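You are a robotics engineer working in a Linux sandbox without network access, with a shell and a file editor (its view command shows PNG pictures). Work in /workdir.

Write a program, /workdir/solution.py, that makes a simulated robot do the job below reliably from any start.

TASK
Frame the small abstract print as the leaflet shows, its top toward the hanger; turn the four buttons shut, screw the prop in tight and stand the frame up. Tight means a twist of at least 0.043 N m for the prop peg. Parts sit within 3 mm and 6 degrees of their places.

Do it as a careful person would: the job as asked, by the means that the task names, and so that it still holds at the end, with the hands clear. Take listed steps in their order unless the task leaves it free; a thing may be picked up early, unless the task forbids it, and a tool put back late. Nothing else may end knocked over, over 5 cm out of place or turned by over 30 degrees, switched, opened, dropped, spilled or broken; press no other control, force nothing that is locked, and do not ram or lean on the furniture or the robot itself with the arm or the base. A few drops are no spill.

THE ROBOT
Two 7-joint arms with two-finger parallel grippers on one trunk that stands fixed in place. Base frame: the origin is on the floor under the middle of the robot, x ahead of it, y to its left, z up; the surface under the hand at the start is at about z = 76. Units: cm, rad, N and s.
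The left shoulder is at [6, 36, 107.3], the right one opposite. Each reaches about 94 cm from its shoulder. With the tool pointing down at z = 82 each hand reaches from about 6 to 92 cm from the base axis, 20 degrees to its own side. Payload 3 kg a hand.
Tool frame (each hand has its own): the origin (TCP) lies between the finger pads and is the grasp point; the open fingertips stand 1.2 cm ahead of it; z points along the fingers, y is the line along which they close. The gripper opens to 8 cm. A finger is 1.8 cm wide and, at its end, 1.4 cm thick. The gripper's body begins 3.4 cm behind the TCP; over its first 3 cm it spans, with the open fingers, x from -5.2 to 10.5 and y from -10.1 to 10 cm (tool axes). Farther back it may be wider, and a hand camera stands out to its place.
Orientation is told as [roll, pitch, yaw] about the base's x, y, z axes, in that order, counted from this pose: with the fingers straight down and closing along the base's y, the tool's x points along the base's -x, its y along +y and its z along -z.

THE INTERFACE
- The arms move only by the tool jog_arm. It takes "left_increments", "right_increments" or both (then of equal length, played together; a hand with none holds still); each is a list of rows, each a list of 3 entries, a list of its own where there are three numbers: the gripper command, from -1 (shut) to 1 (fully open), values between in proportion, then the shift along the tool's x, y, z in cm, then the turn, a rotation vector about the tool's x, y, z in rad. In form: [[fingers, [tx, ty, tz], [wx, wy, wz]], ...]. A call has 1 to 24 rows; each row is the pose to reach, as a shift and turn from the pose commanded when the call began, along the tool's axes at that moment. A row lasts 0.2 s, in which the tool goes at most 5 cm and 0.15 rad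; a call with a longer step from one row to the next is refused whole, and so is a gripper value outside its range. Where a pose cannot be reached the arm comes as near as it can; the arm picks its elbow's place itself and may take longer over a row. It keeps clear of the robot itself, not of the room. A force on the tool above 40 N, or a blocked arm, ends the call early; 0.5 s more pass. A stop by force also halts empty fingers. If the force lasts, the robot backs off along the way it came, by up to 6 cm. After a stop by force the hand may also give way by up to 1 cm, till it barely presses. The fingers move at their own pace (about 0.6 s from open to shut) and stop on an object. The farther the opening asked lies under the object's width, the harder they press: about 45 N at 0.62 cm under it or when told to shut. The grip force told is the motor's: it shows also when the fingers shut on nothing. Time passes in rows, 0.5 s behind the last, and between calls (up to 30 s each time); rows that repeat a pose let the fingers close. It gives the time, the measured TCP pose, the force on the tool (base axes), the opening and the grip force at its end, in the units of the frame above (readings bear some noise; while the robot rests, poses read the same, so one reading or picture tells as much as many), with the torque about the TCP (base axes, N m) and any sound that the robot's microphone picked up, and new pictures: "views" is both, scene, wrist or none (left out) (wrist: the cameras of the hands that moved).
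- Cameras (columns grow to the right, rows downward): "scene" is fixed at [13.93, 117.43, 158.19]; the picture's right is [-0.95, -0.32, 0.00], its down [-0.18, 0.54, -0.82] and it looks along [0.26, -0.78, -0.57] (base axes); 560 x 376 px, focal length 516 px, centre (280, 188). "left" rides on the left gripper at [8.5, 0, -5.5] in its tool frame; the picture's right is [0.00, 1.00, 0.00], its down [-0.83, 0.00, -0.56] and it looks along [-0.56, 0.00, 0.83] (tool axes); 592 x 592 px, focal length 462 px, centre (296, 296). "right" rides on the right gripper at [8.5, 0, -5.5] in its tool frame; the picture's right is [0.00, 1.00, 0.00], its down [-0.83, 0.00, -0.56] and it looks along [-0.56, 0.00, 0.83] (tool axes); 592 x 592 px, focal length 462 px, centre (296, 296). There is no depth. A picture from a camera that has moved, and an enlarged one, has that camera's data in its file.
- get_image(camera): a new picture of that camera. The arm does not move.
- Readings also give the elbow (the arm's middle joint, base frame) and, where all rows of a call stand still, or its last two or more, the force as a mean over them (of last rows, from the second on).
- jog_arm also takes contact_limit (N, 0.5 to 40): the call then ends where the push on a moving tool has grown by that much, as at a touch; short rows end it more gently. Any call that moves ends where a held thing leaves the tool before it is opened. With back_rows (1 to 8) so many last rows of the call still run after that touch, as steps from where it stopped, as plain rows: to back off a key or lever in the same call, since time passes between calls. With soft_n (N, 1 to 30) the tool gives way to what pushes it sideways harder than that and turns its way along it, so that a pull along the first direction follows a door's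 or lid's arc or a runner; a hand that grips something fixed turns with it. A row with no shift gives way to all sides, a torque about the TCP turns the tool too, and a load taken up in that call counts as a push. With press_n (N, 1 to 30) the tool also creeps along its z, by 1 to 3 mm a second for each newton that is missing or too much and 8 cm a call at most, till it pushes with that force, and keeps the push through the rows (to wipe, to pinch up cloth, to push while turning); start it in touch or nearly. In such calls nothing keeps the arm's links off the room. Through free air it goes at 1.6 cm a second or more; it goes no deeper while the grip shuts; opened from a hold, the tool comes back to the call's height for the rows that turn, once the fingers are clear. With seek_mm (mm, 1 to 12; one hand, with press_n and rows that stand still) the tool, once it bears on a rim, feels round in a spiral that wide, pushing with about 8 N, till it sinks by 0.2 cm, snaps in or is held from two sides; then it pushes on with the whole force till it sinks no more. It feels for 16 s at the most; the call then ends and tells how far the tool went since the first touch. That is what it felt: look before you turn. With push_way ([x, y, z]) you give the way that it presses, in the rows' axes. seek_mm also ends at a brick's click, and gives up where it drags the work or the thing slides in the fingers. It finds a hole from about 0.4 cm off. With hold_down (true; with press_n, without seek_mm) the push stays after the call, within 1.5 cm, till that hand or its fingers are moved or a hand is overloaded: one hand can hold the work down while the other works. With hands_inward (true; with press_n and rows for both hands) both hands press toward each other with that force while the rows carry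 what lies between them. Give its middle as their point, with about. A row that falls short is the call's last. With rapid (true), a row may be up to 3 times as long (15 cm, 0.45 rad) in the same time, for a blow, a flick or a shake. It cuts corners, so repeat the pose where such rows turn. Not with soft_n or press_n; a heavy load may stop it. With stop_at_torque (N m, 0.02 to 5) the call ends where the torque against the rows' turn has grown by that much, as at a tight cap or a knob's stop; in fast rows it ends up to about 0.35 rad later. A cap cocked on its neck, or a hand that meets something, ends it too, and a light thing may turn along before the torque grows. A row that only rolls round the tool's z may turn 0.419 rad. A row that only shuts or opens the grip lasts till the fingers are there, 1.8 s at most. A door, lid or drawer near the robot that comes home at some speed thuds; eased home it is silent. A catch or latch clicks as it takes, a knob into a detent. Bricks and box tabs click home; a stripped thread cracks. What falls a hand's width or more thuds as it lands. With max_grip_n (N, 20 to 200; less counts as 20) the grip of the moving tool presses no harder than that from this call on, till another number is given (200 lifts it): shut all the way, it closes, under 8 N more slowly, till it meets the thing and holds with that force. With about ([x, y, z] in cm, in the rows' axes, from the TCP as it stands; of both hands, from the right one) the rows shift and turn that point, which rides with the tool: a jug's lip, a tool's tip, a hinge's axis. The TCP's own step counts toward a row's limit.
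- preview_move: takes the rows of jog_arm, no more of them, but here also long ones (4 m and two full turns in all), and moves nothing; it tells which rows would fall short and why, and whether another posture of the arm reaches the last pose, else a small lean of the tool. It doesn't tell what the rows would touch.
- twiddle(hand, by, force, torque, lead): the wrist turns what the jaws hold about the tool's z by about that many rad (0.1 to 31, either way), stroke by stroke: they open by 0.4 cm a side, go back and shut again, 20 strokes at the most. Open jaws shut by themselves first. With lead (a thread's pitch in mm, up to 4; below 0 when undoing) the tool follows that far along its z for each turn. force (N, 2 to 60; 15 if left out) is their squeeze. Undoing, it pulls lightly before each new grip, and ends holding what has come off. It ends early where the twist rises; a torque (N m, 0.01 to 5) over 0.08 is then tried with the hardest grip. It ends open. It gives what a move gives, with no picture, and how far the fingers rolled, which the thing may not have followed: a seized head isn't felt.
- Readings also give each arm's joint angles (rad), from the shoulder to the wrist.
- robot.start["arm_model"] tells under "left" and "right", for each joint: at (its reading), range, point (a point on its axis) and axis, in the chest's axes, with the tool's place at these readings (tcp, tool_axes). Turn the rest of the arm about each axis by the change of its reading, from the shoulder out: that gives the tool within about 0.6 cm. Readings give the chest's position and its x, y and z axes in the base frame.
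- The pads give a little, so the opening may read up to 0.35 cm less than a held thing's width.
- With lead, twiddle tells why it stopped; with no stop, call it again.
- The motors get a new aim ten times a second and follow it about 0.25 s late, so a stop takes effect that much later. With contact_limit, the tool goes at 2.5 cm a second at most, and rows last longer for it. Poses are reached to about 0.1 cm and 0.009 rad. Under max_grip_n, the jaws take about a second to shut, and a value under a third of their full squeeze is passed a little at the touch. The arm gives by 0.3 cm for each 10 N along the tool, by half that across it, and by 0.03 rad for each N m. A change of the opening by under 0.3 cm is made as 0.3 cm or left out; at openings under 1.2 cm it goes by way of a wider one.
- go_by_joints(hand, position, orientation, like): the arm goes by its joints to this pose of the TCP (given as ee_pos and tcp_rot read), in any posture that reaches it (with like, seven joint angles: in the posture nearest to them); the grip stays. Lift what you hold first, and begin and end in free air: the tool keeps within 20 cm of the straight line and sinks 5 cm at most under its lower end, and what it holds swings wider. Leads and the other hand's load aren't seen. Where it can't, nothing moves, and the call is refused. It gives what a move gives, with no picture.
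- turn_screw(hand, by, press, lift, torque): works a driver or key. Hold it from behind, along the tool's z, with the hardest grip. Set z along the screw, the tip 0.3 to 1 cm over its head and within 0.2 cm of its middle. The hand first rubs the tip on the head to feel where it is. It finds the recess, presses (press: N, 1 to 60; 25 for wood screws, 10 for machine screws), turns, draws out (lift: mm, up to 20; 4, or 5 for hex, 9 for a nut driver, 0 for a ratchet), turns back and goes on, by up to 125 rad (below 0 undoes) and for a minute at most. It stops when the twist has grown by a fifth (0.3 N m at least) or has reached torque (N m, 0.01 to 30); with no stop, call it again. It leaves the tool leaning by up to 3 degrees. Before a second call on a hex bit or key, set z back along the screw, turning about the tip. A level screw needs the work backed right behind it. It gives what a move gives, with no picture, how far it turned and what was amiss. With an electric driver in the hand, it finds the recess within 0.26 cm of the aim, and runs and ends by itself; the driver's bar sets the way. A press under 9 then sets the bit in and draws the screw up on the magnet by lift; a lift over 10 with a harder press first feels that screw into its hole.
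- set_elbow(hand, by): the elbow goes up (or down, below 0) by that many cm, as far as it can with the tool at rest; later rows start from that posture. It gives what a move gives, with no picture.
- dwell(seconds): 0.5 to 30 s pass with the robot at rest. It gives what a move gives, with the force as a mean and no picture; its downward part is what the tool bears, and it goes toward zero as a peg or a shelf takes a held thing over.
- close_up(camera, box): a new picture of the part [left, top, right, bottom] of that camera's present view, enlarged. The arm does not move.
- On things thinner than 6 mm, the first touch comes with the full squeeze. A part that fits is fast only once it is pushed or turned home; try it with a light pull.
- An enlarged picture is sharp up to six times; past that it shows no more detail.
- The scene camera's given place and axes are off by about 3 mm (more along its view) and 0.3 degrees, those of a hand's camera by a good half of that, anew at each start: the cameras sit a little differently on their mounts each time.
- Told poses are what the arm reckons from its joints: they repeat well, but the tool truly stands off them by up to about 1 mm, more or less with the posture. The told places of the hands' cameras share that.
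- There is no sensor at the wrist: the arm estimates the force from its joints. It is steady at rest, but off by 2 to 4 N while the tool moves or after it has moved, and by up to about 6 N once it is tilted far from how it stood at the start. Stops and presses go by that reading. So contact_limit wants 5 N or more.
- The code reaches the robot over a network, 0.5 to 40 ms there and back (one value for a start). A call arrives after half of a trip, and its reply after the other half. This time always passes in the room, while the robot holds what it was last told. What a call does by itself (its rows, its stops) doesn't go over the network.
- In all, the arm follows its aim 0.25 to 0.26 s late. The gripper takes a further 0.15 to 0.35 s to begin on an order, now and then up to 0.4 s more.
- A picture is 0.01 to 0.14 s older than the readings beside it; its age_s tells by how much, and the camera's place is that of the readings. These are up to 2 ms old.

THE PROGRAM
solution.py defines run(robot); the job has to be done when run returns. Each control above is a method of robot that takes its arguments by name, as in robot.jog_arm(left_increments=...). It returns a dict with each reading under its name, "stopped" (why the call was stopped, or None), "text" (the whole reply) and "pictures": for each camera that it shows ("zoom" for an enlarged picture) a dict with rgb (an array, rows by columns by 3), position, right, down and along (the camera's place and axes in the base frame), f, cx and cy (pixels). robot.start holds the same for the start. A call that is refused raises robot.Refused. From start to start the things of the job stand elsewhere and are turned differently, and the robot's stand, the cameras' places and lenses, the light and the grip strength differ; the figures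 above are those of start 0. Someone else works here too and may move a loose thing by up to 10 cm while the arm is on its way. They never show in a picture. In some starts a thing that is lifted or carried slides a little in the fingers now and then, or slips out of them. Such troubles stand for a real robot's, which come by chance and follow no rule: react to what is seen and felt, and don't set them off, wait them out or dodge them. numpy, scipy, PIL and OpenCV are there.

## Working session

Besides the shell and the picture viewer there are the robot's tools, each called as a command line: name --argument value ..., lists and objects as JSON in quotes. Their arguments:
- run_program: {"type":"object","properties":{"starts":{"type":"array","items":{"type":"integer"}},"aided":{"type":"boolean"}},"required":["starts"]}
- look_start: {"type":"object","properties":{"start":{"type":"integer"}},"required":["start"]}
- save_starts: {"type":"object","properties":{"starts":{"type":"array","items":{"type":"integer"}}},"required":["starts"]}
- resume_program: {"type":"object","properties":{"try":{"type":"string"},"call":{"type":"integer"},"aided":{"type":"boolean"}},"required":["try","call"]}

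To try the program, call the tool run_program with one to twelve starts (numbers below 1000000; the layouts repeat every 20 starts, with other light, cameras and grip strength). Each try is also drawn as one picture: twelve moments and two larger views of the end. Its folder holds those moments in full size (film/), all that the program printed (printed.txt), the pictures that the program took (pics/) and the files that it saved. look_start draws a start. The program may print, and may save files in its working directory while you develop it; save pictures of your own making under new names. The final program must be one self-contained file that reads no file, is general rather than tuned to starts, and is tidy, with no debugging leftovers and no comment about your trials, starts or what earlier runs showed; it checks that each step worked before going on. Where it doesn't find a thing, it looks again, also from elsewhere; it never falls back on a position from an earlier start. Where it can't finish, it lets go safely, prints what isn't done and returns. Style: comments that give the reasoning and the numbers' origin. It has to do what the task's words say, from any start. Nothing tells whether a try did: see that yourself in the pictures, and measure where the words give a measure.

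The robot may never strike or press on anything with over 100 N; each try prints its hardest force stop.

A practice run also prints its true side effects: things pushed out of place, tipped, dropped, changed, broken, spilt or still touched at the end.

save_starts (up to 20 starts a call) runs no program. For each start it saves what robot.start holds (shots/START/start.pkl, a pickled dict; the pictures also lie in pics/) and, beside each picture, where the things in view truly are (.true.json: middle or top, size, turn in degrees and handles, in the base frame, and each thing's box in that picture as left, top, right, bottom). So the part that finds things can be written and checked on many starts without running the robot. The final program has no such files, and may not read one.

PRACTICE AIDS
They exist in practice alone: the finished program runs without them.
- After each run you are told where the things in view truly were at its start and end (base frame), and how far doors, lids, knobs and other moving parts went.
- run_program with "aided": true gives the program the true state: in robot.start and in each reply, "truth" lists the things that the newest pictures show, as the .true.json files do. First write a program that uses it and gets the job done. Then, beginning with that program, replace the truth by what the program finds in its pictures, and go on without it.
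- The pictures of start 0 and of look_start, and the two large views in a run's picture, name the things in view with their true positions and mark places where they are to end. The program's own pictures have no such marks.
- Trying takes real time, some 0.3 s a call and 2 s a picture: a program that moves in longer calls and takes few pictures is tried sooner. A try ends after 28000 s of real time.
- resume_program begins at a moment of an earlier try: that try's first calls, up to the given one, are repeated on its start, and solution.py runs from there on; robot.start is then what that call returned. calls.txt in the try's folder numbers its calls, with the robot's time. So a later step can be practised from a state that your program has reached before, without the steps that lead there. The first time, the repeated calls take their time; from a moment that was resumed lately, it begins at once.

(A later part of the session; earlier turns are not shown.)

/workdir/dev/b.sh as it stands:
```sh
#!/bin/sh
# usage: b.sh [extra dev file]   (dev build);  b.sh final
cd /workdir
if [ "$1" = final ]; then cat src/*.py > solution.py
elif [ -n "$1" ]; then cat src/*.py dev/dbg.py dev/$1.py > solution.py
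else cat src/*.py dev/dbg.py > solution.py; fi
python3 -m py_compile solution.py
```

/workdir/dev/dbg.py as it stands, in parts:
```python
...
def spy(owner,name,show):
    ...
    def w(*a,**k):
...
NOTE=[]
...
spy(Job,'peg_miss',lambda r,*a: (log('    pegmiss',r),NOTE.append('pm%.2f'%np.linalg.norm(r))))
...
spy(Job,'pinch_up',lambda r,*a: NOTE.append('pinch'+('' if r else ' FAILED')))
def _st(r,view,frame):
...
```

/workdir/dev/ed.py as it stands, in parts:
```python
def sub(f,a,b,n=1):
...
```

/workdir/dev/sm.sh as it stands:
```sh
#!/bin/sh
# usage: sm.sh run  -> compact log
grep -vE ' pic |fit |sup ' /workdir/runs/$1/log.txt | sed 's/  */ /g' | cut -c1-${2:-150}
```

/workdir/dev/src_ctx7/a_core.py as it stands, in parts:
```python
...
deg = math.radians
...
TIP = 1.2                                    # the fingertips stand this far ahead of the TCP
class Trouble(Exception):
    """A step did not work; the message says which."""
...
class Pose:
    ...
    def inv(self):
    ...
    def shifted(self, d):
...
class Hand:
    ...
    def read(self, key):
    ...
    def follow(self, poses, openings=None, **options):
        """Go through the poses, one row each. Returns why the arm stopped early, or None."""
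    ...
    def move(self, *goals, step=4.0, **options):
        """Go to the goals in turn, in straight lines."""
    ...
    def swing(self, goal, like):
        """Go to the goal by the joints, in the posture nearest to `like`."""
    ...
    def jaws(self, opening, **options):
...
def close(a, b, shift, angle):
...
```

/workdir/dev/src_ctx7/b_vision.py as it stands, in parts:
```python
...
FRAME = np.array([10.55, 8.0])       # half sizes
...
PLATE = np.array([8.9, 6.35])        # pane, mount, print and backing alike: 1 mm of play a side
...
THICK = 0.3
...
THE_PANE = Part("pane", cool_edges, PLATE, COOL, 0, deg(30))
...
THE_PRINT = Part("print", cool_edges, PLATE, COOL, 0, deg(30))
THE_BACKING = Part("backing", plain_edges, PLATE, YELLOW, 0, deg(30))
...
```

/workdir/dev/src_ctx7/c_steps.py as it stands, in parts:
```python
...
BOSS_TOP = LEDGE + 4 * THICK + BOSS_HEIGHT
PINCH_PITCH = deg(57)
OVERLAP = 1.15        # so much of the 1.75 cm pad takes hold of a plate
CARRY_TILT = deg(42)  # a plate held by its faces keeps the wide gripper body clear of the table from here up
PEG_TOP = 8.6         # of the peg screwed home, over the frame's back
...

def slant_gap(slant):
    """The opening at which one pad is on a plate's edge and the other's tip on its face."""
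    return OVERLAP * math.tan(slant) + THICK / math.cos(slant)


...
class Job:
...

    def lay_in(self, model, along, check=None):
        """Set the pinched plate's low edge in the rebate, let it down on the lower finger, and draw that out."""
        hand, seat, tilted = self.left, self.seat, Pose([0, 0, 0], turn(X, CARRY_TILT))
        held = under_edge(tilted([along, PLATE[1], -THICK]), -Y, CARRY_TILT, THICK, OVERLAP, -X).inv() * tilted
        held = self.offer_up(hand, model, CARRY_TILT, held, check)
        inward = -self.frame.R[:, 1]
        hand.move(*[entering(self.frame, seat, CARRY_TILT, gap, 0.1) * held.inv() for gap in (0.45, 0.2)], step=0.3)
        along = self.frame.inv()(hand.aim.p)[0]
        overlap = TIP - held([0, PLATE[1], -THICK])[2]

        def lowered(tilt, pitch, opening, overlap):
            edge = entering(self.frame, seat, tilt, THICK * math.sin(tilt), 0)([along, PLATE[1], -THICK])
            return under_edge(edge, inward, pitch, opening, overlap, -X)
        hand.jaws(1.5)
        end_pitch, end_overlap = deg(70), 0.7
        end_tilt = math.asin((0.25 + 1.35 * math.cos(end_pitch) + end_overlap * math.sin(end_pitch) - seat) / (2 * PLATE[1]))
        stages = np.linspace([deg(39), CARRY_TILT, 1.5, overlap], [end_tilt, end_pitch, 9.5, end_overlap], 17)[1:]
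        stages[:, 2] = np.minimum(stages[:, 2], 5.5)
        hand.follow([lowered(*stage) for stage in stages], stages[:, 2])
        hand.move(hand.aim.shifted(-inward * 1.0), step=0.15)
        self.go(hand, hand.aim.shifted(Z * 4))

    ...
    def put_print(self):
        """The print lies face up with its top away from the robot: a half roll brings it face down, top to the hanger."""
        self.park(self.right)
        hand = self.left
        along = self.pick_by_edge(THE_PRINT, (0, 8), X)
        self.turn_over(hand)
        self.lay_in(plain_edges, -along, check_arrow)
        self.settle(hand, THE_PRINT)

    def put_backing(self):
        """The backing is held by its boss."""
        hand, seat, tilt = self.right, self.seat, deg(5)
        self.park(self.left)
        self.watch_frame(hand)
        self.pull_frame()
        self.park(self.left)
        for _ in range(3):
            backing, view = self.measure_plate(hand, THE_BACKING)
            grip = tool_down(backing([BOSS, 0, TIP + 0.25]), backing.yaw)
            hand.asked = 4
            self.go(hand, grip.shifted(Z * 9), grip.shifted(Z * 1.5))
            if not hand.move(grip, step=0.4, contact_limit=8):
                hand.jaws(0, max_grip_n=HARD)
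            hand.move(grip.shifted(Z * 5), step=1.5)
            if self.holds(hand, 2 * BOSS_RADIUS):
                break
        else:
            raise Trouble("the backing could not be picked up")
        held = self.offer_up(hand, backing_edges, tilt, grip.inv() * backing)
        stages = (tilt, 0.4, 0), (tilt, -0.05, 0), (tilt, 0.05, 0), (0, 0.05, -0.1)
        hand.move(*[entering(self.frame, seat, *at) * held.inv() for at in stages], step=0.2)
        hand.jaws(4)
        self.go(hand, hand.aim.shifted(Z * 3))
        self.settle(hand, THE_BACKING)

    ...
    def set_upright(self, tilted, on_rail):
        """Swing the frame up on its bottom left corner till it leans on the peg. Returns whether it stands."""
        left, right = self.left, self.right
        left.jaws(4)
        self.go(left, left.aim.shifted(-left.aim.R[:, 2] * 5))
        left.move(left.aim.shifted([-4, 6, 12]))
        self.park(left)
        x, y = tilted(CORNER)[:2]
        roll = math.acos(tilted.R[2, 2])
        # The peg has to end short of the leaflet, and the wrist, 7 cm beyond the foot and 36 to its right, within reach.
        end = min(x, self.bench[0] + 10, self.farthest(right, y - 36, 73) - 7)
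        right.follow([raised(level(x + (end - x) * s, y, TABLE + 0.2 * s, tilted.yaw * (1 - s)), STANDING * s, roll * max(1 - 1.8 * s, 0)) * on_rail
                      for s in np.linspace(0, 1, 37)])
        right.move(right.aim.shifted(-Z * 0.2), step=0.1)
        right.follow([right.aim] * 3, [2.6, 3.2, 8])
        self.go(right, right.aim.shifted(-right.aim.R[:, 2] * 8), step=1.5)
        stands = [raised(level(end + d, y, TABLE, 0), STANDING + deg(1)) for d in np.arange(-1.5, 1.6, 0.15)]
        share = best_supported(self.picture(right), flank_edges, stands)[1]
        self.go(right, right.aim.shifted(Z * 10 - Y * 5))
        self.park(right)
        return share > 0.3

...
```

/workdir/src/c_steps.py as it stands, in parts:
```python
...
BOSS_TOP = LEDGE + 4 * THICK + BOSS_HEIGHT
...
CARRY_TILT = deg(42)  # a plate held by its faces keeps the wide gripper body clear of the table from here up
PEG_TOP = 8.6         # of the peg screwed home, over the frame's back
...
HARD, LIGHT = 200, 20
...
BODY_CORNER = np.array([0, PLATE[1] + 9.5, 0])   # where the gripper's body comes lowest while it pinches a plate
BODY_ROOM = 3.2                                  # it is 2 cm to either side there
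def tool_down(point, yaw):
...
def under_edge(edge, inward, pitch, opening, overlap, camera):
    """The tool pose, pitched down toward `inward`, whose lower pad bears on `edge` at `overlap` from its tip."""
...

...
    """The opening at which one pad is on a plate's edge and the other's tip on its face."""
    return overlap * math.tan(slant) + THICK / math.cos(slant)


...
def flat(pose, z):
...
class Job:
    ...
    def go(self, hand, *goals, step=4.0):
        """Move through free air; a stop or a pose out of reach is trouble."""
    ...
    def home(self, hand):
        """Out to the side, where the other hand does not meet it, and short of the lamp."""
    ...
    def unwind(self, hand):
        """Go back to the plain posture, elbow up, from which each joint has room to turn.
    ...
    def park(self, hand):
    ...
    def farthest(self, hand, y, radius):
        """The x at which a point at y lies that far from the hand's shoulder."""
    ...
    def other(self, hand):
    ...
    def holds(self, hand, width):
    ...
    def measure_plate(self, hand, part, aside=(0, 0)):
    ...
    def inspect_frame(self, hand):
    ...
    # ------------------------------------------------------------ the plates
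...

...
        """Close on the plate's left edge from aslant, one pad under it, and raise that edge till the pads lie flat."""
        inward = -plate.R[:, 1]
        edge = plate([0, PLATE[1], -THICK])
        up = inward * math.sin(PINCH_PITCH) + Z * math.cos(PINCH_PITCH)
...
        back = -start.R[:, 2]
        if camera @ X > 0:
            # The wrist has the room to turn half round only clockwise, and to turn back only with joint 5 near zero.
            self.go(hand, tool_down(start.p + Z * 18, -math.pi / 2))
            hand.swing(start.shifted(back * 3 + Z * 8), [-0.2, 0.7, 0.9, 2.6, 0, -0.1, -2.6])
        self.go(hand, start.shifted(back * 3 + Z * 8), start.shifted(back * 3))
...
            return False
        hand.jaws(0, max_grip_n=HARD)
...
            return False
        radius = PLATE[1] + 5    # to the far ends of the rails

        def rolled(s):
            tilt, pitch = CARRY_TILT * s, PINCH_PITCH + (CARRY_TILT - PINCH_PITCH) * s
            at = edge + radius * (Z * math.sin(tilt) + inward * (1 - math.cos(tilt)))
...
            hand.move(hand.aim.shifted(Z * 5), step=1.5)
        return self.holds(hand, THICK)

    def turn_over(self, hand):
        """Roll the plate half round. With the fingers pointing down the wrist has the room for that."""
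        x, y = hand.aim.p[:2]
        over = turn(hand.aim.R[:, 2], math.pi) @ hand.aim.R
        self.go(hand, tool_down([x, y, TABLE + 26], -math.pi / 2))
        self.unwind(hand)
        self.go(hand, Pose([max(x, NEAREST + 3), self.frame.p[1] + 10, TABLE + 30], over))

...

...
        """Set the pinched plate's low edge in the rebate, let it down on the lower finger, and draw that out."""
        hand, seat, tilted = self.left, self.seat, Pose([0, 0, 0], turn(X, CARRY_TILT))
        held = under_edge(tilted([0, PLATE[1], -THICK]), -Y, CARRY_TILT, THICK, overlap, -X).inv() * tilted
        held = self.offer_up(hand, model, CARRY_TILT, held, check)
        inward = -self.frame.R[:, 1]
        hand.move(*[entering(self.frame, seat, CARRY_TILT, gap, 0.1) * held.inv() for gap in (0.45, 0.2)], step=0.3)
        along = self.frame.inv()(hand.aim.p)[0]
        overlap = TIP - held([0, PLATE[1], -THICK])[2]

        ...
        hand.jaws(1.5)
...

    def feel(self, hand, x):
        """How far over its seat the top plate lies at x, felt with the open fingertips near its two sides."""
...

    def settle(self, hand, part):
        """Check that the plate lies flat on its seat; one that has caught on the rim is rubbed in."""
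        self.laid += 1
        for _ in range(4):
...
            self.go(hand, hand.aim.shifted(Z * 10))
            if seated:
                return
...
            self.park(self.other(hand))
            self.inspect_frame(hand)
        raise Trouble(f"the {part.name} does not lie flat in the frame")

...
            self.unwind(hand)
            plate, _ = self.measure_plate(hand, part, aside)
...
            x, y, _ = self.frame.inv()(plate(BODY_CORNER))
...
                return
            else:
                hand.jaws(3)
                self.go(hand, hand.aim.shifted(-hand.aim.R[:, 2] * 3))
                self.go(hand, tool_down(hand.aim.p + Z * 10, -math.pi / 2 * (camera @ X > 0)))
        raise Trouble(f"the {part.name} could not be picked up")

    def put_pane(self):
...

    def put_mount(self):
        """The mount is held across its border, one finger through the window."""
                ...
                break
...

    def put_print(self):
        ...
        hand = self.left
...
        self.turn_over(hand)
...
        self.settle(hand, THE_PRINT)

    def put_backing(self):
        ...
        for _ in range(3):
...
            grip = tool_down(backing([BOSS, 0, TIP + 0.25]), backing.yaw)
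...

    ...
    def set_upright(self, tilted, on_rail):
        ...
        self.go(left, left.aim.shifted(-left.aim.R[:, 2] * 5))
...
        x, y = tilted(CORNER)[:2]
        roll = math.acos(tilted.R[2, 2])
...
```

```bash
cd /workdir; grep DRAG runs/059_start41/log.txt | head -12; cp -r src dev/src_ctx7; cat dev/ed.py; python3 - <<'E'
exec(open('/workdir/dev/ed.py').read())
sub(C,"PINCH_PITCH = deg(57)\nOVERLAP = 1.15        # so much of the 1.75 cm pad takes hold of a plate\n","PINCH_PITCH = deg(56)\nBITE, DEEP_BITE = 1.15, 1.5   # so much of the 1.75 cm pad takes hold of a plate\n")
sub(C,'''def slant_gap(slant):''','''def slant_gap(slant, overlap):''')
sub(C,"return OVERLAP * math.tan(slant)","return overlap * math.tan(slant)")
s=open(C).read()
a=s.index("    def pinch_up("); b=s.index("    def turn_over(")
s=s[:a]+'''    def draw(self, hand, plate, way):
        """Slide the plate over its rails with both fingertips on its face. 1.5 mm too low, they press with 5 N."""
        touch = tool_down(plate([0, 1, TIP - 0.15]), plate.yaw - math.pi / 2)
        hand.asked = 7.5
        self.go(hand, touch.shifted(Z * 8), touch.shifted(Z * 0.8))
        hand.move(touch, touch.shifted(way), step=0.3)
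        self.go(hand, hand.aim.shifted(Z * 8))

    def pinch_up(self, hand, plate, overlap, camera):
        """Close on the plate's left edge from aslant, one pad under it, and raise that edge till the pads lie flat."""
        inward = -plate.R[:, 1]
        edge = plate([0, PLATE[1], -THICK])
        up = inward * math.sin(PINCH_PITCH) + Z * math.cos(PINCH_PITCH)
        gap = slant_gap(PINCH_PITCH, overlap)
        hand.asked = gap + 0.7
        # The upper tip lands 2 mm before the lower pad, which alone would shove the plate away.
        start = under_edge(edge - up * 0.55, inward, PINCH_PITCH, hand.asked, overlap, camera)
        back = -start.R[:, 2]
        if camera @ X > 0:
            # The wrist has the room to turn half round only clockwise, and to turn back only with joint 5 near zero.
            self.go(hand, tool_down(start.p + Z * 18, -math.pi / 2))
            hand.swing(start.shifted(back * 3 + Z * 8), [-0.2, 0.7, 0.9, 2.6, 0, -0.1, -2.6])
        self.go(hand, start.shifted(back * 3 + Z * 8), start.shifted(back * 3))
        if hand.follow([start.shifted(back * d) for d in (2, 1.2, 0.6, 0.2, 0)], contact_limit=12):
            return False
        hand.jaws(0, max_grip_n=HARD)
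        if hand.read("opening") < gap / 2:
            return False
        radius = PLATE[1] + 5    # to the far ends of the rails

        def rolled(s):
            tilt, pitch = CARRY_TILT * s, PINCH_PITCH + (CARRY_TILT - PINCH_PITCH) * s
            at = edge + radius * (Z * math.sin(tilt) + inward * (1 - math.cos(tilt)))
            return under_edge(at, inward, pitch, slant_gap(pitch - tilt, overlap), overlap, camera)
        if not hand.follow([rolled(s) for s in np.linspace(0, 1, 21)[1:]]):
            hand.move(hand.aim.shifted(Z * 5), step=1.5)
        return self.holds(hand, THICK)

'''+s[b:]
a=s.index("    def settle("); b=s.index("    def put_mount(")
s=s[:a]+'''    def settle(self, hand, part):
        """Check that the plate lies flat on its seat; one that has caught on the rim is rubbed in."""
        self.laid += 1
        for _ in range(4):
            ends = min(4.5, self.farthest(hand, self.frame.p[1], 78) - self.frame.p[0]), -4.5
            seated = all(self.feel(hand, x) < 0.18 for x in ends)
            if not seated:
                rub = [hand.aim.shifted(self.frame.R @ [dx, dy, 0]) for dx, dy in ((0, -0.3), (-0.4, -0.3), (0.4, -0.3), (0, 0.2))]
                hand.move(*rub, step=0.15, press_n=5)
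            self.go(hand, hand.aim.shifted(Z * 10))
            if seated:
                return
            # The frame may have shifted, so that a finger has felt its rail.
            self.park(self.other(hand))
            self.inspect_frame(hand)
        raise Trouble(f"the {part.name} does not lie flat in the frame")

    def pick_by_edge(self, part, aside, camera, overlap):
        """Pinch the plate at the middle of its left edge, once it has been drawn to where there is room for that."""
        hand, first = self.left, None
        for _ in range(12):
            self.unwind(hand)
            plate, _ = self.measure_plate(hand, part, aside)
            if first is None or not close(plate, first, 5, deg(20)):    # a miss shoves it by 3 cm at most
                first = plate
            # The gripper's body has to clear the frame, and the lower finger the end of the board under the plate.
            x, y, _ = self.frame.inv()(plate(BODY_CORNER))
            forward = np.clip(x + FRAME[0] + BODY_ROOM, 0, 3) if abs(y) < FRAME[1] + 8 else 0
            outward = 2 * (overlap - BITE) - first.inv()(plate.p)[1]
            if forward > 0.6 or not -0.4 < outward < 0.3:
                self.draw(hand, plate, plate.R @ [-forward, outward, 0])
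            elif self.pinch_up(hand, plate, overlap, camera):
                return
            else:
                hand.jaws(3)
                self.go(hand, hand.aim.shifted(-hand.aim.R[:, 2] * 3))
                self.go(hand, tool_down(hand.aim.p + Z * 10, -math.pi / 2 * (camera @ X > 0)))
        raise Trouble(f"the {part.name} could not be picked up")

    def put_pane(self):
        self.pick_by_edge(THE_PANE, (-12, -12), -X, BITE)
        self.lay_in(cool_edges, BITE)
        self.settle(self.left, THE_PANE)

'''+s[b:]
open(C,'w').write(s)
sub(C,"def lay_in(self, model, along, check=None):","def lay_in(self, model, overlap, check=None):")
sub(C,"under_edge(tilted([along, PLATE[1], -THICK]), -Y, CARRY_TILT, THICK, OVERLAP, -X)","under_edge(tilted([0, PLATE[1], -THICK]), -Y, CARRY_TILT, THICK, overlap, -X)")
sub(C,'''        along = self.pick_by_edge(THE_PRINT, (0, 8), X)
        self.turn_over(hand)
        self.lay_in(plain_edges, -along, check_arrow)''','''        self.pick_by_edge(THE_PRINT, (0, 8), X, DEEP_BITE)    # card is more slippery than the pane
        self.turn_over(hand)
        self.lay_in(plain_edges, DEEP_BITE, check_arrow)''')
sub(C,'''        left.move(left.aim.shifted([-4, 6, 12]))
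        self.park(left)
''','''        left.move(left.aim.shifted([-4, 6, 12]), self.home(left))
''')
sub(C,"backing, view = self.measure_plate(hand, THE_BACKING)","backing, _ = self.measure_plate(hand, THE_BACKING)")
d=open('dev/dbg.py').read()
d=d.replace("spy(Job,'pinch_up',","spy(Job,'draw',lambda r,s,h,p,w: NOTE.append('draw(%.1f %.1f)'%(w[0],w[1])))\nspy(Job,'pinch_up',")
open('dev/dbg.py','w').write(d)
E
dev/b.sh; grep -n "OVERLAP" src/*.py
```

```text
DRAG [ 37.  -13.8  78.9] -> [ 37.1 -13.2  78.9] want [ 36.99 -13.1   78.9 ]
DRAG [ 37.2 -14.5  78.9] -> [ 37.  -13.3  78.9] want [ 36.99 -13.1   78.9 ]
DRAG [ 37.  -14.7  78.9] -> [ 37.  -13.3  78.9] want [ 36.99 -13.1   78.9 ]
DRAG [ 37.1 -14.7  78.9] -> [ 37.1 -13.2  78.9] want [ 37.09 -13.    78.9 ]
DRAG [ 37.1 -14.5  78.9] -> [ 37.1 -13.2  78.9] want [ 37.09 -13.    78.9 ]
DRAG [ 37.2 -14.5  78.9] -> [ 37.  -13.2  78.9] want [ 37.09 -13.    78.9 ]
DRAG [ 37.1 -14.5  78.9] -> [ 36.9 -13.2  78.9] want [ 36.94 -12.95  78.9 ]
DRAG [ 36.9 -13.2  78.9] -> [ 37.  -13.   78.9] want [ 36.94 -12.95  78.9 ]
DRAG [ 37.  -14.4  78.9] -> [ 36.9 -13.1  78.9] want [ 36.94 -12.95  78.9 ]
DRAG [ 36.9 -14.5  78.9] -> [ 37.  -13.8  78.9] want [ 36.96 -13.65  78.9 ]
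DRAG [ 37.  -14.8  78.9] -> [ 37.1 -14.   78.9] want [ 37.1 -13.7  78.9]
DRAG [ 37.1 -14.   78.9] -> [ 37.2 -13.8  78.9] want [ 37.1 -13.7  78.9]
def sub(f,a,b,n=1):
    f='/workdir/'+f; s=open(f).read(); assert s.count(a)>=1,(f,a); assert n!=1 or s.count(a)==1,('many',a); open(f,'w').write(s.replace(a,b))
def between(f,a,b,new):
    f='/workdir/'+f; s=open(f).read(); i=s.index(a); j=s.index(b,i+1); open(f,'w').write(s[:i]+new+s[j:])
A,B,C='src/a_core.py','src/b_vision.py','src/c_steps.py'
```

run_program --starts '[41,61,69,73,65,77]' --aided true

```text
start 41: the program ran to its end; ended at 635 s after 289 calls; force stops 0; side effects: none; picture: runs/060_start41/film.png
truly, at the start (base frame, cm): small photo frame middle [43.1, 6.0, 77.1], turned 80.0 degrees; small pane middle [36.3, 40.7, 78.7], turned -88.0 degrees; window mount middle [36.9, 24.7, 78.7], turned -88.0 degrees; small abstract print middle [37.0, -13.8, 78.8], turned -89.0 degrees; small backing board middle [37.3, -29.8, 79.3], turned 91.0 degrees; prop peg middle [49.8, -21.6, 80.8], turned -89.0 degrees; spray bottle trigger middle [52.4, 48.6, 98.5], turned to -0.0 degrees (shut 0.0, open 20.0); checked cloth middle [59.8, -33.3, 76.6], its own corners [[66.5, -37.8, 76.5], [68.1, -40.7, 76.3], [68.7, -40.0, 76.1], [60.2, -32.2, 76.9]], 26% lying open; print board middle [39.7, -21.7, 77.6], turned -89.0 degrees; sand abstract print middle [70.6, -18.3, 76.0], its own corners [[56.4, -6.9, 76.0], [55.2, -27.9, 76.0], [84.8, -29.7, 76.0], [86.1, -8.7, 76.0]], 100% lying open; kitten print middle [70.8, -18.2, 76.1], its own corners [[56.6, -6.9, 76.1], [55.5, -27.9, 76.1], [85.1, -29.4, 76.1], [86.2, -8.5, 76.1]], 100% lying open; rust abstract print middle [71.1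, -18.1, 76.1], its own corners [[56.7, -6.9, 76.1], [55.7, -27.9, 76.1], [85.4, -29.2, 76.1], [86.4, -8.2, 76.1]], 100% lying open; spray bottle middle [53.0, 45.0, 89.5], turned -80.0 degrees; lower right turn button middle [48.3, 12.4, 78.6], turned to 0.0 degrees (shut 0.0, open 180.0); upper right turn button middle [38.0, 14.2, 78.6], turned to 0.0 degrees (shut 0.0, open 180.0); dry-wipe marker middle [57.6, 34.6, 76.9], turned -108.0 degrees
truly, at the end (base frame, cm): small photo frame middle [51.4, 4.8, 86.3], turned 90.0 degrees; small pane middle [51.3, 4.9, 86.2], turned -90.0 degrees; window mount middle [51.6, 4.9, 86.1], turned -90.0 degrees; small abstract print middle [51.9, 4.9, 86.0], turned -90.0 degrees; small backing board middle [52.7, 4.8, 85.9], turned 90.0 degrees; prop peg middle [54.3, 4.9, 77.7], turned -89.0 degrees; spray bottle trigger middle [52.4, 48.6, 98.5], turned to -0.0 degrees (shut 0.0, open 20.0); spray bottle middle [53.0, 45.0, 89.5], turned -80.0 degrees; pane board middle [36.6, 32.7, 77.3], turned -88.0 degrees
truly, parts that move: spray bottle trigger turns from 0 (shut) to 20 (open) degrees: -0 at the start, -0 to -0 on the way, -0 at the end; lower right turn button turns from 0 (shut) to 180 (open) degrees: 0 at the start, 0 to 92.2 on the way, 92.2 at the end; upper right turn button turns from 0 (shut) to 180 (open) degrees: 0 at the start, 0 to 92.5 on the way, 92.5 at the end; upper left turn button turns from 0 (shut) to 180 (open) degrees: 0 at the start, 0 to 90.6 on the way, 90.6 at the end; lower left turn button turns from 0 (shut) to 180 (open) degrees: 0 at the start, 0 to 91.3 on the way, 91.3 at the end; left table drawer slides from 0 (shut) to 340 (open) mm: 0 at the start, 0 to 0 on the way,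 0 at the end
The print is framed and the frame stands.
pinch  0.03 0.03  0.04 0.04 draw(-1.6 0.7) draw(-0.7 0.0) pinch  0.02 0.02  -0.02 -0.03 b-1 b-0 b1 b1 pm0.10 pm0.08 pm0.01 pm0.01 tilt 38/0.90 tilt 109/0.74

start 61: the program ran to its end; ended at 640 s after 292 calls; force stops 0; side effects: none; picture: runs/060_start61/film.png
truly, at the start (base frame, cm): small photo frame middle [43.1, 6.0, 77.1], turned 80.0 degrees; small pane middle [36.3, 40.7, 78.7], turned -88.0 degrees; window mount middle [36.9, 24.7, 78.7], turned -88.0 degrees; small abstract print middle [37.0, -13.8, 78.8], turned -89.0 degrees; small backing board middle [37.3, -29.8, 79.3], turned 91.0 degrees; prop peg middle [49.8, -21.6, 80.8], turned -89.0 degrees; lower right turn button middle [48.3, 12.4, 78.6], turned to 0.0 degrees (shut 0.0, open 180.0); upper right turn button middle [38.0, 14.2, 78.6], turned to 0.0 degrees (shut 0.0, open 180.0); spray bottle trigger middle [52.4, 48.6, 98.5], turned to -0.0 degrees (shut 0.0, open 20.0); dry-wipe marker middle [57.6, 34.6, 76.9], turned -108.0 degrees; spray bottle middle [53.0, 45.0, 89.5], turned -80.0 degrees; print board middle [39.7, -21.7, 77.6], turned -89.0 degrees; pane board middle [36.6, 32.7, 77.3], turned -88.0 degrees; checked cloth middle [59.8, -33.3, 76.6], its own corners [[66.5, -37.8, 76.5], [68.1, -40.6, 76.3], [68.7, -40.0, 76.1], [60.2, -32.2, 76.9]], 26% lying open; marker cap middle [62.5, 33.0, 76.9], turned -108.0 degrees; framing leaflet middle [74.8, 11.2, 88.4], turned -87.0 degrees
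truly, at the end (base frame, cm): small photo frame middle [51.3, 4.6, 86.3], turned 90.0 degrees; small pane middle [51.3, 4.7, 86.2], turned -90.0 degrees; window mount middle [51.5, 4.7, 86.1], turned -90.0 degrees; small abstract print middle [51.8, 4.7, 86.0], turned -90.0 degrees; small backing board middle [52.6, 4.7, 85.9], turned 90.0 degrees; prop peg middle [54.3, 4.6, 77.7], turned -86.0 degrees; spray bottle trigger middle [52.4, 48.6, 98.5], turned to -0.0 degrees (shut 0.0, open 20.0); spray bottle middle [53.0, 45.0, 89.5], turned -80.0 degrees; pane board middle [36.6, 32.8, 77.3], turned -88.0 degrees
truly, parts that move: lower right turn button turns from 0 (shut) to 180 (open) degrees: 0 at the start, 0 to 91.4 on the way, 91.4 at the end; upper right turn button turns from 0 (shut) to 180 (open) degrees: 0 at the start, 0 to 92.3 on the way, 92.3 at the end; spray bottle trigger turns from 0 (shut) to 20 (open) degrees: -0 at the start, -0 to -0 on the way, -0 at the end; upper left turn button turns from 0 (shut) to 180 (open) degrees: 0 at the start, 0 to 91.1 on the way, 91.1 at the end; lower left turn button turns from 0 (shut) to 180 (open) degrees: 0 at the start, 0 to 91.2 on the way, 91.2 at the end; left table drawer slides from 0 (shut) to 340 (open) mm: 0 at the start, 0 to 0 on the way, 0 at the end; right table drawer slides from 0 (shut) to 340 (open) mm: 0 at the start, 0 to 0 on the way, 0 at the end
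The print is framed and the frame stands.
pinch  0.03 0.05  0.04 0.03 draw(-1.6 0.7) draw(-0.7 0.1) pinch  0.01 0.02  0.05 0.06 b-0 b0 b1 b2 pm0.15 pm0.01 pm0.03 tilt 38/0.79 tilt 109/0.84

start 69: the program ran to its end; ended at 657 s after 291 calls; force stops 0; side effects: none; picture: runs/060_start69/film.png
truly, at the start (base frame, cm): small photo frame middle [74.2, 5.7, 77.1], turned 87.0 degrees; small pane middle [66.0, 40.4, 78.7], turned -85.0 degrees; window mount middle [67.4, 24.5, 78.7], turned -85.0 degrees; small abstract print middle [66.4, -13.5, 78.7], turned -87.0 degrees; small backing board middle [67.4, -29.4, 79.2], turned 93.0 degrees; prop peg middle [79.6, -20.9, 80.7], turned -87.0 degrees; upper right turn button middle [68.0, 13.2, 78.6], turned to 0.0 degrees (shut 0.0, open 180.0); pane board middle [66.7, 32.4, 77.3], turned -85.0 degrees; lower right turn button middle [78.5, 12.7, 78.6], turned to 0.0 degrees (shut 0.0, open 180.0); spray bottle trigger middle [82.4, 48.6, 98.5], turned to -0.0 degrees (shut 0.0, open 20.0); print board middle [69.4, -21.3, 77.6], turned -87.0 degrees; upper left turn button middle [69.3, -1.3, 78.6], turned to 0.0 degrees (shut 0.0, open 180.0); spray bottle middle [83.0, 45.0, 89.5], turned -80.0 degrees; left table drawer middle [74.7, 19.0, 67.1], slid to 0.0 (shut 0.0, open 34.0); dry-wipe marker middle [87.6, 34.6, 76.9], turned -108.0 degrees; lower left turn button middle [79.8, -1.8, 78.6], turned to 0.0 degrees (shut 0.0, open 180.0)
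truly, at the end (base frame, cm): small photo frame middle [75.3, 4.8, 86.3], turned 90.0 degrees; small pane middle [75.2, 4.8, 86.2], turned -90.0 degrees; window mount middle [75.5, 4.9, 86.1], turned -90.0 degrees; small abstract print middle [75.8, 4.9, 86.0], turned -90.0 degrees; small backing board middle [76.6, 4.8, 86.0], turned 90.0 degrees; prop peg middle [78.2, 4.8, 77.7], turned -85.0 degrees
truly, parts that move: upper right turn button turns from 0 (shut) to 180 (open) degrees: 0 at the start, 0 to 90.6 on the way, 90.6 at the end; lower right turn button turns from 0 (shut) to 180 (open) degrees: 0 at the start, 0 to 92.9 on the way, 92.9 at the end; spray bottle trigger turns from 0 (shut) to 20 (open) degrees: -0 at the start, -0 to -0 on the way, -0 at the end; upper left turn button turns from 0 (shut) to 180 (open) degrees: 0 at the start, 0 to 89.5 on the way, 89.5 at the end; left table drawer slides from 0 (shut) to 340 (open) mm: 0 at the start, 0 to 0 on the way, 0 at the end; lower left turn button turns from 0 (shut) to 180 (open) degrees: 0 at the start, 0 to 88.4 on the way, 88.4 at the end; right table drawer slides from 0 (shut) to 340 (open) mm: 0 at the start, 0 to 0 on the way, 0 at the end
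26 SHORT right [ 72.5  14.6 102.9] [ 68.8  11.7 104.2]  can: row 8 (row 8: the arm is stretched; short by 0.6 cm and 0.052 rad)']
The print is framed and the frame stands.
pinch  0.02 0.02  0.03 0.03 draw(-1.5 0.6) pinch  -0.00 -0.01  0.02 0.02 b2 b5 b7 b6 pm0.26 pm0.04 pm0.02 tilt 37/0.69 tilt 109/0.74

start 73: the program ran to its end; ended at 623 s after 283 calls; force stops 1, the hardest at 55 N; side effects: none; picture: runs/060_start73/film.png
truly, at the start (base frame, cm): small photo frame middle [35.8, 12.1, 77.1], turned 75.0 degrees; small pane middle [32.1, 48.4, 78.7], turned -91.0 degrees; window mount middle [32.0, 32.4, 78.7], turned -91.0 degrees; small abstract print middle [31.6, -12.6, 78.7], turned -90.0 degrees; small backing board middle [31.5, -28.6, 79.2], turned 90.0 degrees; prop peg middle [44.4, -20.7, 80.7], turned -90.0 degrees; lower left turn button middle [39.8, 3.6, 78.6], turned to 0.0 degrees (shut 0.0, open 180.0); lower right turn button middle [41.5, 18.1, 78.6], turned to 0.0 degrees (shut 0.0, open 180.0); upper right turn button middle [31.3, 20.7, 78.6], turned to 0.0 degrees (shut 0.0, open 180.0); spray bottle trigger middle [47.4, 53.6, 98.5], turned to -0.0 degrees (shut 0.0, open 20.0); spray bottle middle [48.0, 50.0, 89.5], turned -80.0 degrees; sand abstract print middle [65.7, -13.3, 76.0], its own corners [[51.5, -1.9, 76.0], [50.2, -22.9, 76.0], [79.9, -24.6, 76.0], [81.1, -3.7, 76.0]], 100% lying open; kitten print middle [65.9, -13.1, 76.1], its own corners [[51.6, -1.9, 76.1], [50.5, -22.9, 76.1], [80.1, -24.4, 76.1], [81.2, -3.4, 76.1]], 100% lying open; rust abstract print middle [66.1, -13.0, 76.1], its own corners [[51.7, -1.9, 76.1], [50.7, -22.9, 76.1], [80.4, -24.2, 76.1], [81.4, -3.2, 76.1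]], 100% lying open; print board middle [34.1, -20.7, 77.6], turned -90.0 degrees; dry-wipe marker middle [52.6, 39.6, 76.9], turned -108.0 degrees
truly, at the end (base frame, cm): small photo frame middle [46.5, 9.8, 86.3], turned 90.0 degrees; small pane middle [46.5, 9.9, 86.2], turned -90.0 degrees; window mount middle [46.8, 9.9, 86.1], turned -90.0 degrees; small abstract print middle [47.1, 9.9, 86.0], turned -90.0 degrees; small backing board middle [47.9, 9.8, 85.9], turned 90.0 degrees; prop peg middle [49.5, 9.8, 77.7], turned -85.0 degrees; spray bottle trigger middle [47.4, 53.6, 98.5], turned to -0.0 degrees (shut 0.0, open 20.0); spray bottle middle [48.0, 50.0, 89.5], turned -80.0 degrees; pane board middle [32.1, 40.4, 77.3], turned -91.0 degrees; dry-wipe marker middle [52.6, 39.6, 76.9], turned -108.0 degrees
truly, parts that move: lower left turn button turns from 0 (shut) to 180 (open) degrees: 0 at the start, 0 to 88.9 on the way, 88.9 at the end; lower right turn button turns from 0 (shut) to 180 (open) degrees: 0 at the start, 0 to 92.2 on the way, 92.2 at the end; upper right turn button turns from 0 (shut) to 180 (open) degrees: 0 at the start, 0 to 91.9 on the way, 91.9 at the end; spray bottle trigger turns from 0 (shut) to 20 (open) degrees: -0 at the start, -0 to -0 on the way, -0 at the end; upper left turn button turns from 0 (shut) to 180 (open) degrees: 0 at the start, 0 to 90.2 on the way, 90.2 at the end; left table drawer slides from 0 (shut) to 340 (open) mm: 0 at the start, 0 to 0 on the way, 0 at the end; right table drawer slides from 0 (shut) to 340 (open) mm: 0 at the start, 0 to 0 on the way, 0 at the end
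197 STOP ['turn_button', 'turn_buttons'] stopped in row 3 (right hand): the force on the tool passed its limit at 55 N (t
The print is framed and the frame stands.
pinch  0.05 0.06  0.03 0.04 draw(-1.1 0.7) pinch REFUSED  0.02 0.01  0.04 0.02 b-1 b1 b1 b2 b2 pm0.21 pm0.03 pm0.01 tilt 38/0.88 tilt 109/0.67

start 65: the program ran to its end; ended at 673 s after 295 calls; force stops 0; side effects: none; picture: runs/060_start65/film.png
truly, at the start (base frame, cm): small photo frame middle [53.0, 20.0, 77.1], turned 90.0 degrees; small pane middle [46.1, 53.1, 78.7], turned -92.0 degrees; window mount middle [45.5, 37.1, 78.7], turned -92.0 degrees; small abstract print middle [46.3, 2.5, 78.7], turned -88.0 degrees; small backing board middle [47.0, -13.5, 79.2], turned 92.0 degrees; prop peg middle [59.3, -5.1, 80.7], turned -87.0 degrees; upper right turn button middle [46.5, 27.2, 78.6], turned to 0.0 degrees (shut 0.0, open 180.0); lower right turn button middle [57.0, 27.2, 78.6], turned to 0.0 degrees (shut 0.0, open 180.0); pane board middle [45.8, 45.1, 77.3], turned -92.0 degrees; upper left turn button middle [48.5, 12.8, 78.6], turned to 0.0 degrees (shut 0.0, open 180.0); print board middle [49.1, -5.4, 77.6], turned -88.0 degrees; lower left turn button middle [59.0, 12.8, 78.6], turned to 0.0 degrees (shut 0.0, open 180.0); left table drawer middle [54.7, 34.0, 67.1], slid to 0.0 (shut 0.0, open 34.0); checked cloth middle [69.8, -18.2, 76.6], its own corners [[76.4, -22.8, 76.5], [78.1, -25.6, 76.3], [78.6, -25.0, 76.1], [70.2, -17.1, 77.0]], 26% lying open; spray bottle trigger middle [62.4, 63.6, 98.5], turned to -0.0 degrees (shut 0.0, open 20.0); spray bottle middle [63.0, 60.0, 89.5], turned -80.0 degrees
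truly, at the end (base frame, cm): small photo frame middle [60.5, 19.4, 86.3], turned 90.0 degrees; small pane middle [60.5, 19.4, 86.2], turned -90.0 degrees; window mount middle [60.7, 19.5, 86.1], turned -90.0 degrees; small abstract print middle [61.0, 19.5, 86.0], turned -90.0 degrees; small backing board middle [61.8, 19.5, 85.9], turned 90.0 degrees; prop peg middle [63.5, 19.5, 77.7], turned -85.0 degrees; spray bottle trigger middle [62.4, 63.6, 98.5], turned to -0.0 degrees (shut 0.0, open 20.0); pane board middle [45.8, 45.1, 77.3], turned -92.0 degrees; spray bottle middle [63.0, 60.0, 89.5], turned -80.0 degrees
truly, parts that move: upper right turn button turns from 0 (shut) to 180 (open) degrees: 0 at the start, 0 to 90.9 on the way, 90.9 at the end; lower right turn button turns from 0 (shut) to 180 (open) degrees: 0 at the start, 0 to 92.1 on the way, 92.1 at the end; upper left turn button turns from 0 (shut) to 180 (open) degrees: 0 at the start, 0 to 90.5 on the way, 90.4 at the end; lower left turn button turns from 0 (shut) to 180 (open) degrees: 0 at the start, 0 to 90.2 on the way, 90.2 at the end; left table drawer slides from 0 (shut) to 340 (open) mm: 0 at the start, 0 to 0 on the way, 0 at the end; spray bottle trigger turns from 0 (shut) to 20 (open) degrees: -0 at the start, -0 to -0 on the way, -0 at the end
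24 SHORT right [ 55.2  20.4 103.9] [ 49.1  20.3 110.6]  can: row 4 (row 4: the arm is stretched; short by 1.5 cm and 0.017 rad)']
The print is framed and the frame stands.
pinch  0.05 0.04  0.02 0.03 draw(-1.5 0.6) draw(-0.7 0.1) pinch  0.02 0.01  -0.02 0.00 b-1 b1 b2 b2 pm0.03 pm0.00 tilt 39/0.67 tilt 109/0.78

start 77: the program ran to its end; ended at 626 s after 280 calls; force stops 0; side effects: none; picture: runs/060_start77/film.png
truly, at the start (base frame, cm): small photo frame middle [31.9, 1.5, 77.1], turned -87.0 degrees; small pane middle [30.7, 35.1, 78.7], turned -91.0 degrees; window mount middle [30.5, 19.1, 78.7], turned -91.0 degrees; small abstract print middle [31.9, -16.0, 78.7], turned -92.0 degrees; small backing board middle [31.4, -31.9, 79.2], turned 88.0 degrees; prop peg middle [44.3, -24.2, 80.7], turned -92.0 degrees; framing leaflet middle [69.1, 6.3, 88.4], turned -88.0 degrees; checked cloth middle [54.9, -38.2, 76.6], its own corners [[61.4, -42.8, 76.5], [63.1, -45.6, 76.3], [63.6, -45.0, 76.1], [55.2, -37.1, 77.0]], 26% lying open; tumbler middle [63.0, 31.0, 80.6], turned -90.0 degrees; desk lamp middle [71.6, 37.5, 98.8], turned -78.0 degrees; print board middle [34.2, -24.0, 77.6], turned -92.0 degrees; marker cap middle [57.5, 28.0, 76.9], turned -108.0 degrees; spray bottle trigger middle [47.4, 43.6, 98.5], turned to -0.0 degrees (shut 0.0, open 20.0); desk lamp plug middle [93.8, 24.0, 90.0], turned -90.0 degrees; sand abstract print middle [65.6, -23.3, 76.0], its own corners [[51.4, -11.9, 76.0], [50.2, -32.9, 76.0], [79.8, -34.7, 76.0], [81.1, -13.7, 76.0]], 100% lying open; kitten print middle [65.8, -23.2, 76.1], its own corners [[51.6, -11.9, 76.1], [50.5, -32.9, 76.1], [80.1, -34.4, 76.1], [81.2, -13.5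, 76.1]], 100% lying open
truly, at the end (base frame, cm): small photo frame middle [46.8, -0.6, 86.3], turned 90.0 degrees; small pane middle [46.8, -0.5, 86.2], turned -90.0 degrees; window mount middle [47.1, -0.5, 86.1], turned -90.0 degrees; small abstract print middle [47.4, -0.5, 86.0], turned -90.0 degrees; small backing board middle [48.2, -0.5, 86.0], turned 90.0 degrees; prop peg middle [49.8, -0.5, 77.7], turned -85.0 degrees; spray bottle trigger middle [47.4, 43.6, 98.5], turned to -0.0 degrees (shut 0.0, open 20.0); spray bottle middle [48.0, 40.0, 89.5], turned -80.0 degrees
truly, parts that move: spray bottle trigger turns from 0 (shut) to 20 (open) degrees: -0 at the start, -0 to -0 on the way, -0 at the end; desk lamp switch slides from 0 (shut) to 2 (open) mm: -0 at the start, -0 to -0 on the way, -0 at the end; upper left turn button turns from 0 (shut) to 180 (open) degrees: 0 at the start, 0 to 90.3 on the way, 90.3 at the end; lower left turn button turns from 0 (shut) to 180 (open) degrees: 0 at the start, 0 to 90.3 on the way, 90.3 at the end; upper right turn button turns from 0 (shut) to 180 (open) degrees: 0 at the start, 0 to 93 on the way, 93 at the end; lower right turn button turns from 0 (shut) to 180 (open) degrees: 0 at the start, 0 to 92.3 on the way, 92.3 at the end; left table drawer slides from 0 (shut) to 340 (open) mm: 0 at the start, 0 to 0 on the way, 0 at the end
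The print is framed and the frame stands.
pinch  -0.00 0.01  0.02 0.02 draw(-0.8 0.7) pinch  -0.00 -0.01  0.02 0.03 b-0 b0 b2 b2 pm0.23 pm0.03 pm0.02 tilt 38/0.72 tilt 109/0.80
```

```bash
cd /workdir; dev/sm.sh 060_start73 220 | awk '$1>=184 && $1<=212 || /^ T/ && f{print} $1==184{f=1} $1==212{f=0}' | head -60; grep -h "turn_button" runs/0[456]*/log.txt | grep -c stopped; grep -l "turn_button.*stopped" runs/*/log.txt
```

```text
184 r jog look_down<measure [ 37.3 9.59 103.91] F [ 0.2 -1. -0.4] w 7.58 q [0.3, 0.3, 0.6, 1.8, 0.2, 1.4, 0.8] 
186 r jog turn_button<turn_buttons [41.18 2.15 81.13] F [ 0.4 0.9 -0.3] w 2.04 q [0.4, 0.4, 0.4, 2.3, -0.4, 0.5, 1.1] 
187 r jog turn_button<turn_buttons [41.24 2.2 79.94] F [-2.5 -0.3 -1.2] w 2.04 q [0.4, 0.5, 0.4, 2.3, -0.4, 0.4, 1.1] 
 T frame [34.6, 9.5, 77.1] 89.0 0 [76.0, 78.3]
 T mount [34.6, 9.5, 77.4] -91.0 0 [77.2, 77.5]
 T print [34.6, 9.4, 77.7] -90.0 180 [77.5, 77.8]
 T backing [34.6, 9.5, 78.5] 89.0 0 [77.8, 79.1]
188 r jog turn_button<turn_buttons [41.25 2.21 79.97] F [-2.2 -0.8 -0.4] w 0.23 q [0.4, 0.5, 0.4, 2.3, -0.4, 0.4, 1.1] 
 T frame [34.8, 9.1, 77.1] 91.0 0 [76.0, 78.3]
 T pane [34.7, 9.1, 77.1] -89.0 0 [77.0, 77.3]
 T mount [34.7, 9.2, 77.4] -89.0 0 [77.2, 77.6]
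 T print [34.7, 9.1, 77.7] -89.0 180 [77.5, 77.8]
 T backing [34.8, 9.2, 78.5] 91.0 0 [77.8, 79.1]
189 r jog turn_button<turn_buttons [39.89 3.73 79.97] F [-3.7 1.2 17.1] w 0.21 q [0.1, 0.6, 0.7, 2.3, -0.7, 0.5, -0.2] 
 T frame [34.7, 8.9, 77.1] 91.0 0 [76.0, 78.3]
 T pane [34.7, 8.9, 77.1] -89.0 0 [77.0, 77.3]
 T mount [34.7, 9.0, 77.4] -89.0 0 [77.2, 77.5]
 T print [34.6, 8.9, 77.7] -89.0 180 [77.5, 77.8]
 T backing [34.7, 9.0, 78.5] 91.0 0 [77.8, 79.1]
190 r jog turn_button<turn_buttons [39.9 3.48 79.82] F [ 0.1 -0.7 0.3] w 2.02 q [0.2, 0.6, 0.6, 2.3, -0.7, 0.5, -0.2] 
191 r jog turn_button<turn_buttons [41.36 2.01 91.16] F [-0.2 -2.2 -0.8] w 2.02 q [0.2, 0.2, 0.6, 2.3, -0.2, 0.7, 1.0] 
192 r jog look_down<measure [ 37.3 9.49 103.92] F [ 0.9 -1.9 1.1] w 2.02 q [0.2, 0.3, 0.8, 1.8, 0.2, 1.4, 0.9] 
194 r jog turn_button<turn_buttons [31.03 1.82 81.08] F [-1.8 -0.9 -1. ] w 2.02 q [0.3, 0.3, 0.6, 2.5, -0.5, 0.4, 1.3] 
195 r jog turn_button<turn_buttons [31.05 1.8 79.93] F [-0.8 -1.1 -0.5] w 2.02 q [0.4, 0.4, 0.5, 2.5, -0.6, 0.4, 1.4] 
196 r jog turn_button<turn_buttons [31.05 1.81 79.92] F [-0.5 0.4 -1. ] w 0.25 q [0.4, 0.4, 0.5, 2.5, -0.6, 0.4, 1.4] 
197 r jog turn_button<turn_buttons [31.07 1.78 79.68] F [-1.4 -2.5 2.2] w 0.25 q [0.4, 0.4, 0.5, 2.5, -0.6, 0.4, 1.4] stopped in row 3 (right hand): the force on the tool passed its limit at 55 N (the readings are from a
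198 r jog turn_button<turn_buttons [31.15 1.85 80.38] F [-2. -0.7 -0.9] w 1.95 q [0.4, 0.4, 0.5, 2.5, -0.5, 0.4, 1.3] 
199 r jog turn_button<turn_buttons [31.04 1.91 91.92] F [ 0.7 -1.7 -1.3] w 1.95 q [0.2, -0.0, 0.8, 2.5, 0.0, 0.6, 0.9] 
200 r jog look_down<measure [ 37.41 9.1 103.92] F [ 0.9 -0.9 1.5] w 1.95 q [0.1, 0.3, 0.8, 1.8, 0.2, 1.4, 0.8] 
202 r jog turn_button<turn_buttons [31.05 1.87 81.09] F [-0.4 -1.2 0.3] w 1.95 q [0.3, 0.3, 0.6, 2.5, -0.5, 0.4, 1.3] 
203 r jog turn_button<turn_buttons [31.16 1.82 79.87] F [ 0.2 -1. -1.4] w 1.95 q [0.3, 0.4, 0.5, 2.5, -0.6, 0.4, 1.4] 
 T pane [34.8, 9.1, 77.1] -89.0 0 [77.0, 77.3]
204 r jog turn_button<turn_buttons [31.15 1.84 79.86] F [ 0.2 -0.3 -0.4] w 0.25 q [0.3, 0.4, 0.5, 2.5, -0.6, 0.4, 1.4] 
 T print [34.9, 9.0, 77.7] -88.0 180 [77.5, 77.8]
205 r jog turn_button<turn_buttons [29.61 3.42 79.65] F [-4.9 2.4 18.9] w 0.25 q [0.1, 0.5, 0.8, 2.5, -0.9, 0.5, 0.0] 
 T mount [35.0, 8.9, 77.4] -88.0 0 [77.2, 77.5]
 T backing [35.0, 8.9, 78.5] 92.0 0 [77.8, 79.1]
206 r jog turn_button<turn_buttons [29.75 3.18 79.67] F [-0.6 -3. -0.7] w 1.95 q [0.1, 0.5, 0.8, 2.5, -0.9, 0.5, 0.0] 
207 r jog turn_button<turn_buttons [31.31 1.63 91.32] F [-1.4 -0.5 0.1] w 1.95 q [-0.0, -0.0, 1.0, 2.5, 0.0, 0.6, 0.9] 
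208 r jog look_down<measure [ 37.41 9.14 103.93] F [ 0.5 -2.5 1. ] w 1.95 q [-0.0, 0.4, 1.0, 1.8, 0.1, 1.4, 0.9] 
210 r jog turn_button<turn_buttons [38.79 16.35 81.09] F [-0.9 -2.4 -0.9] w 1.95 q [0.4, 0.7, 0.6, 1.9, -0.6, 0.7, 1.4] 
211 r jog turn_button<turn_buttons [38.85 16.26 79.88] F [-1.2 -1.1 0.8] w 1.95 q [0.4, 0.7, 0.6, 1.9, -0.6, 0.7, 1.4] 
212 r jog turn_button<turn_buttons [38.86 16.25 79.87] F [-1.1 -1.3 1. ] w 0.25 q [0.4, 0.7, 0.6, 1.9, -0.6, 0.7, 1.4] 
1
runs/037_start10/log.txt
runs/037_start7/log.txt
runs/037_start9/log.txt
runs/060_start73/log.txt
```

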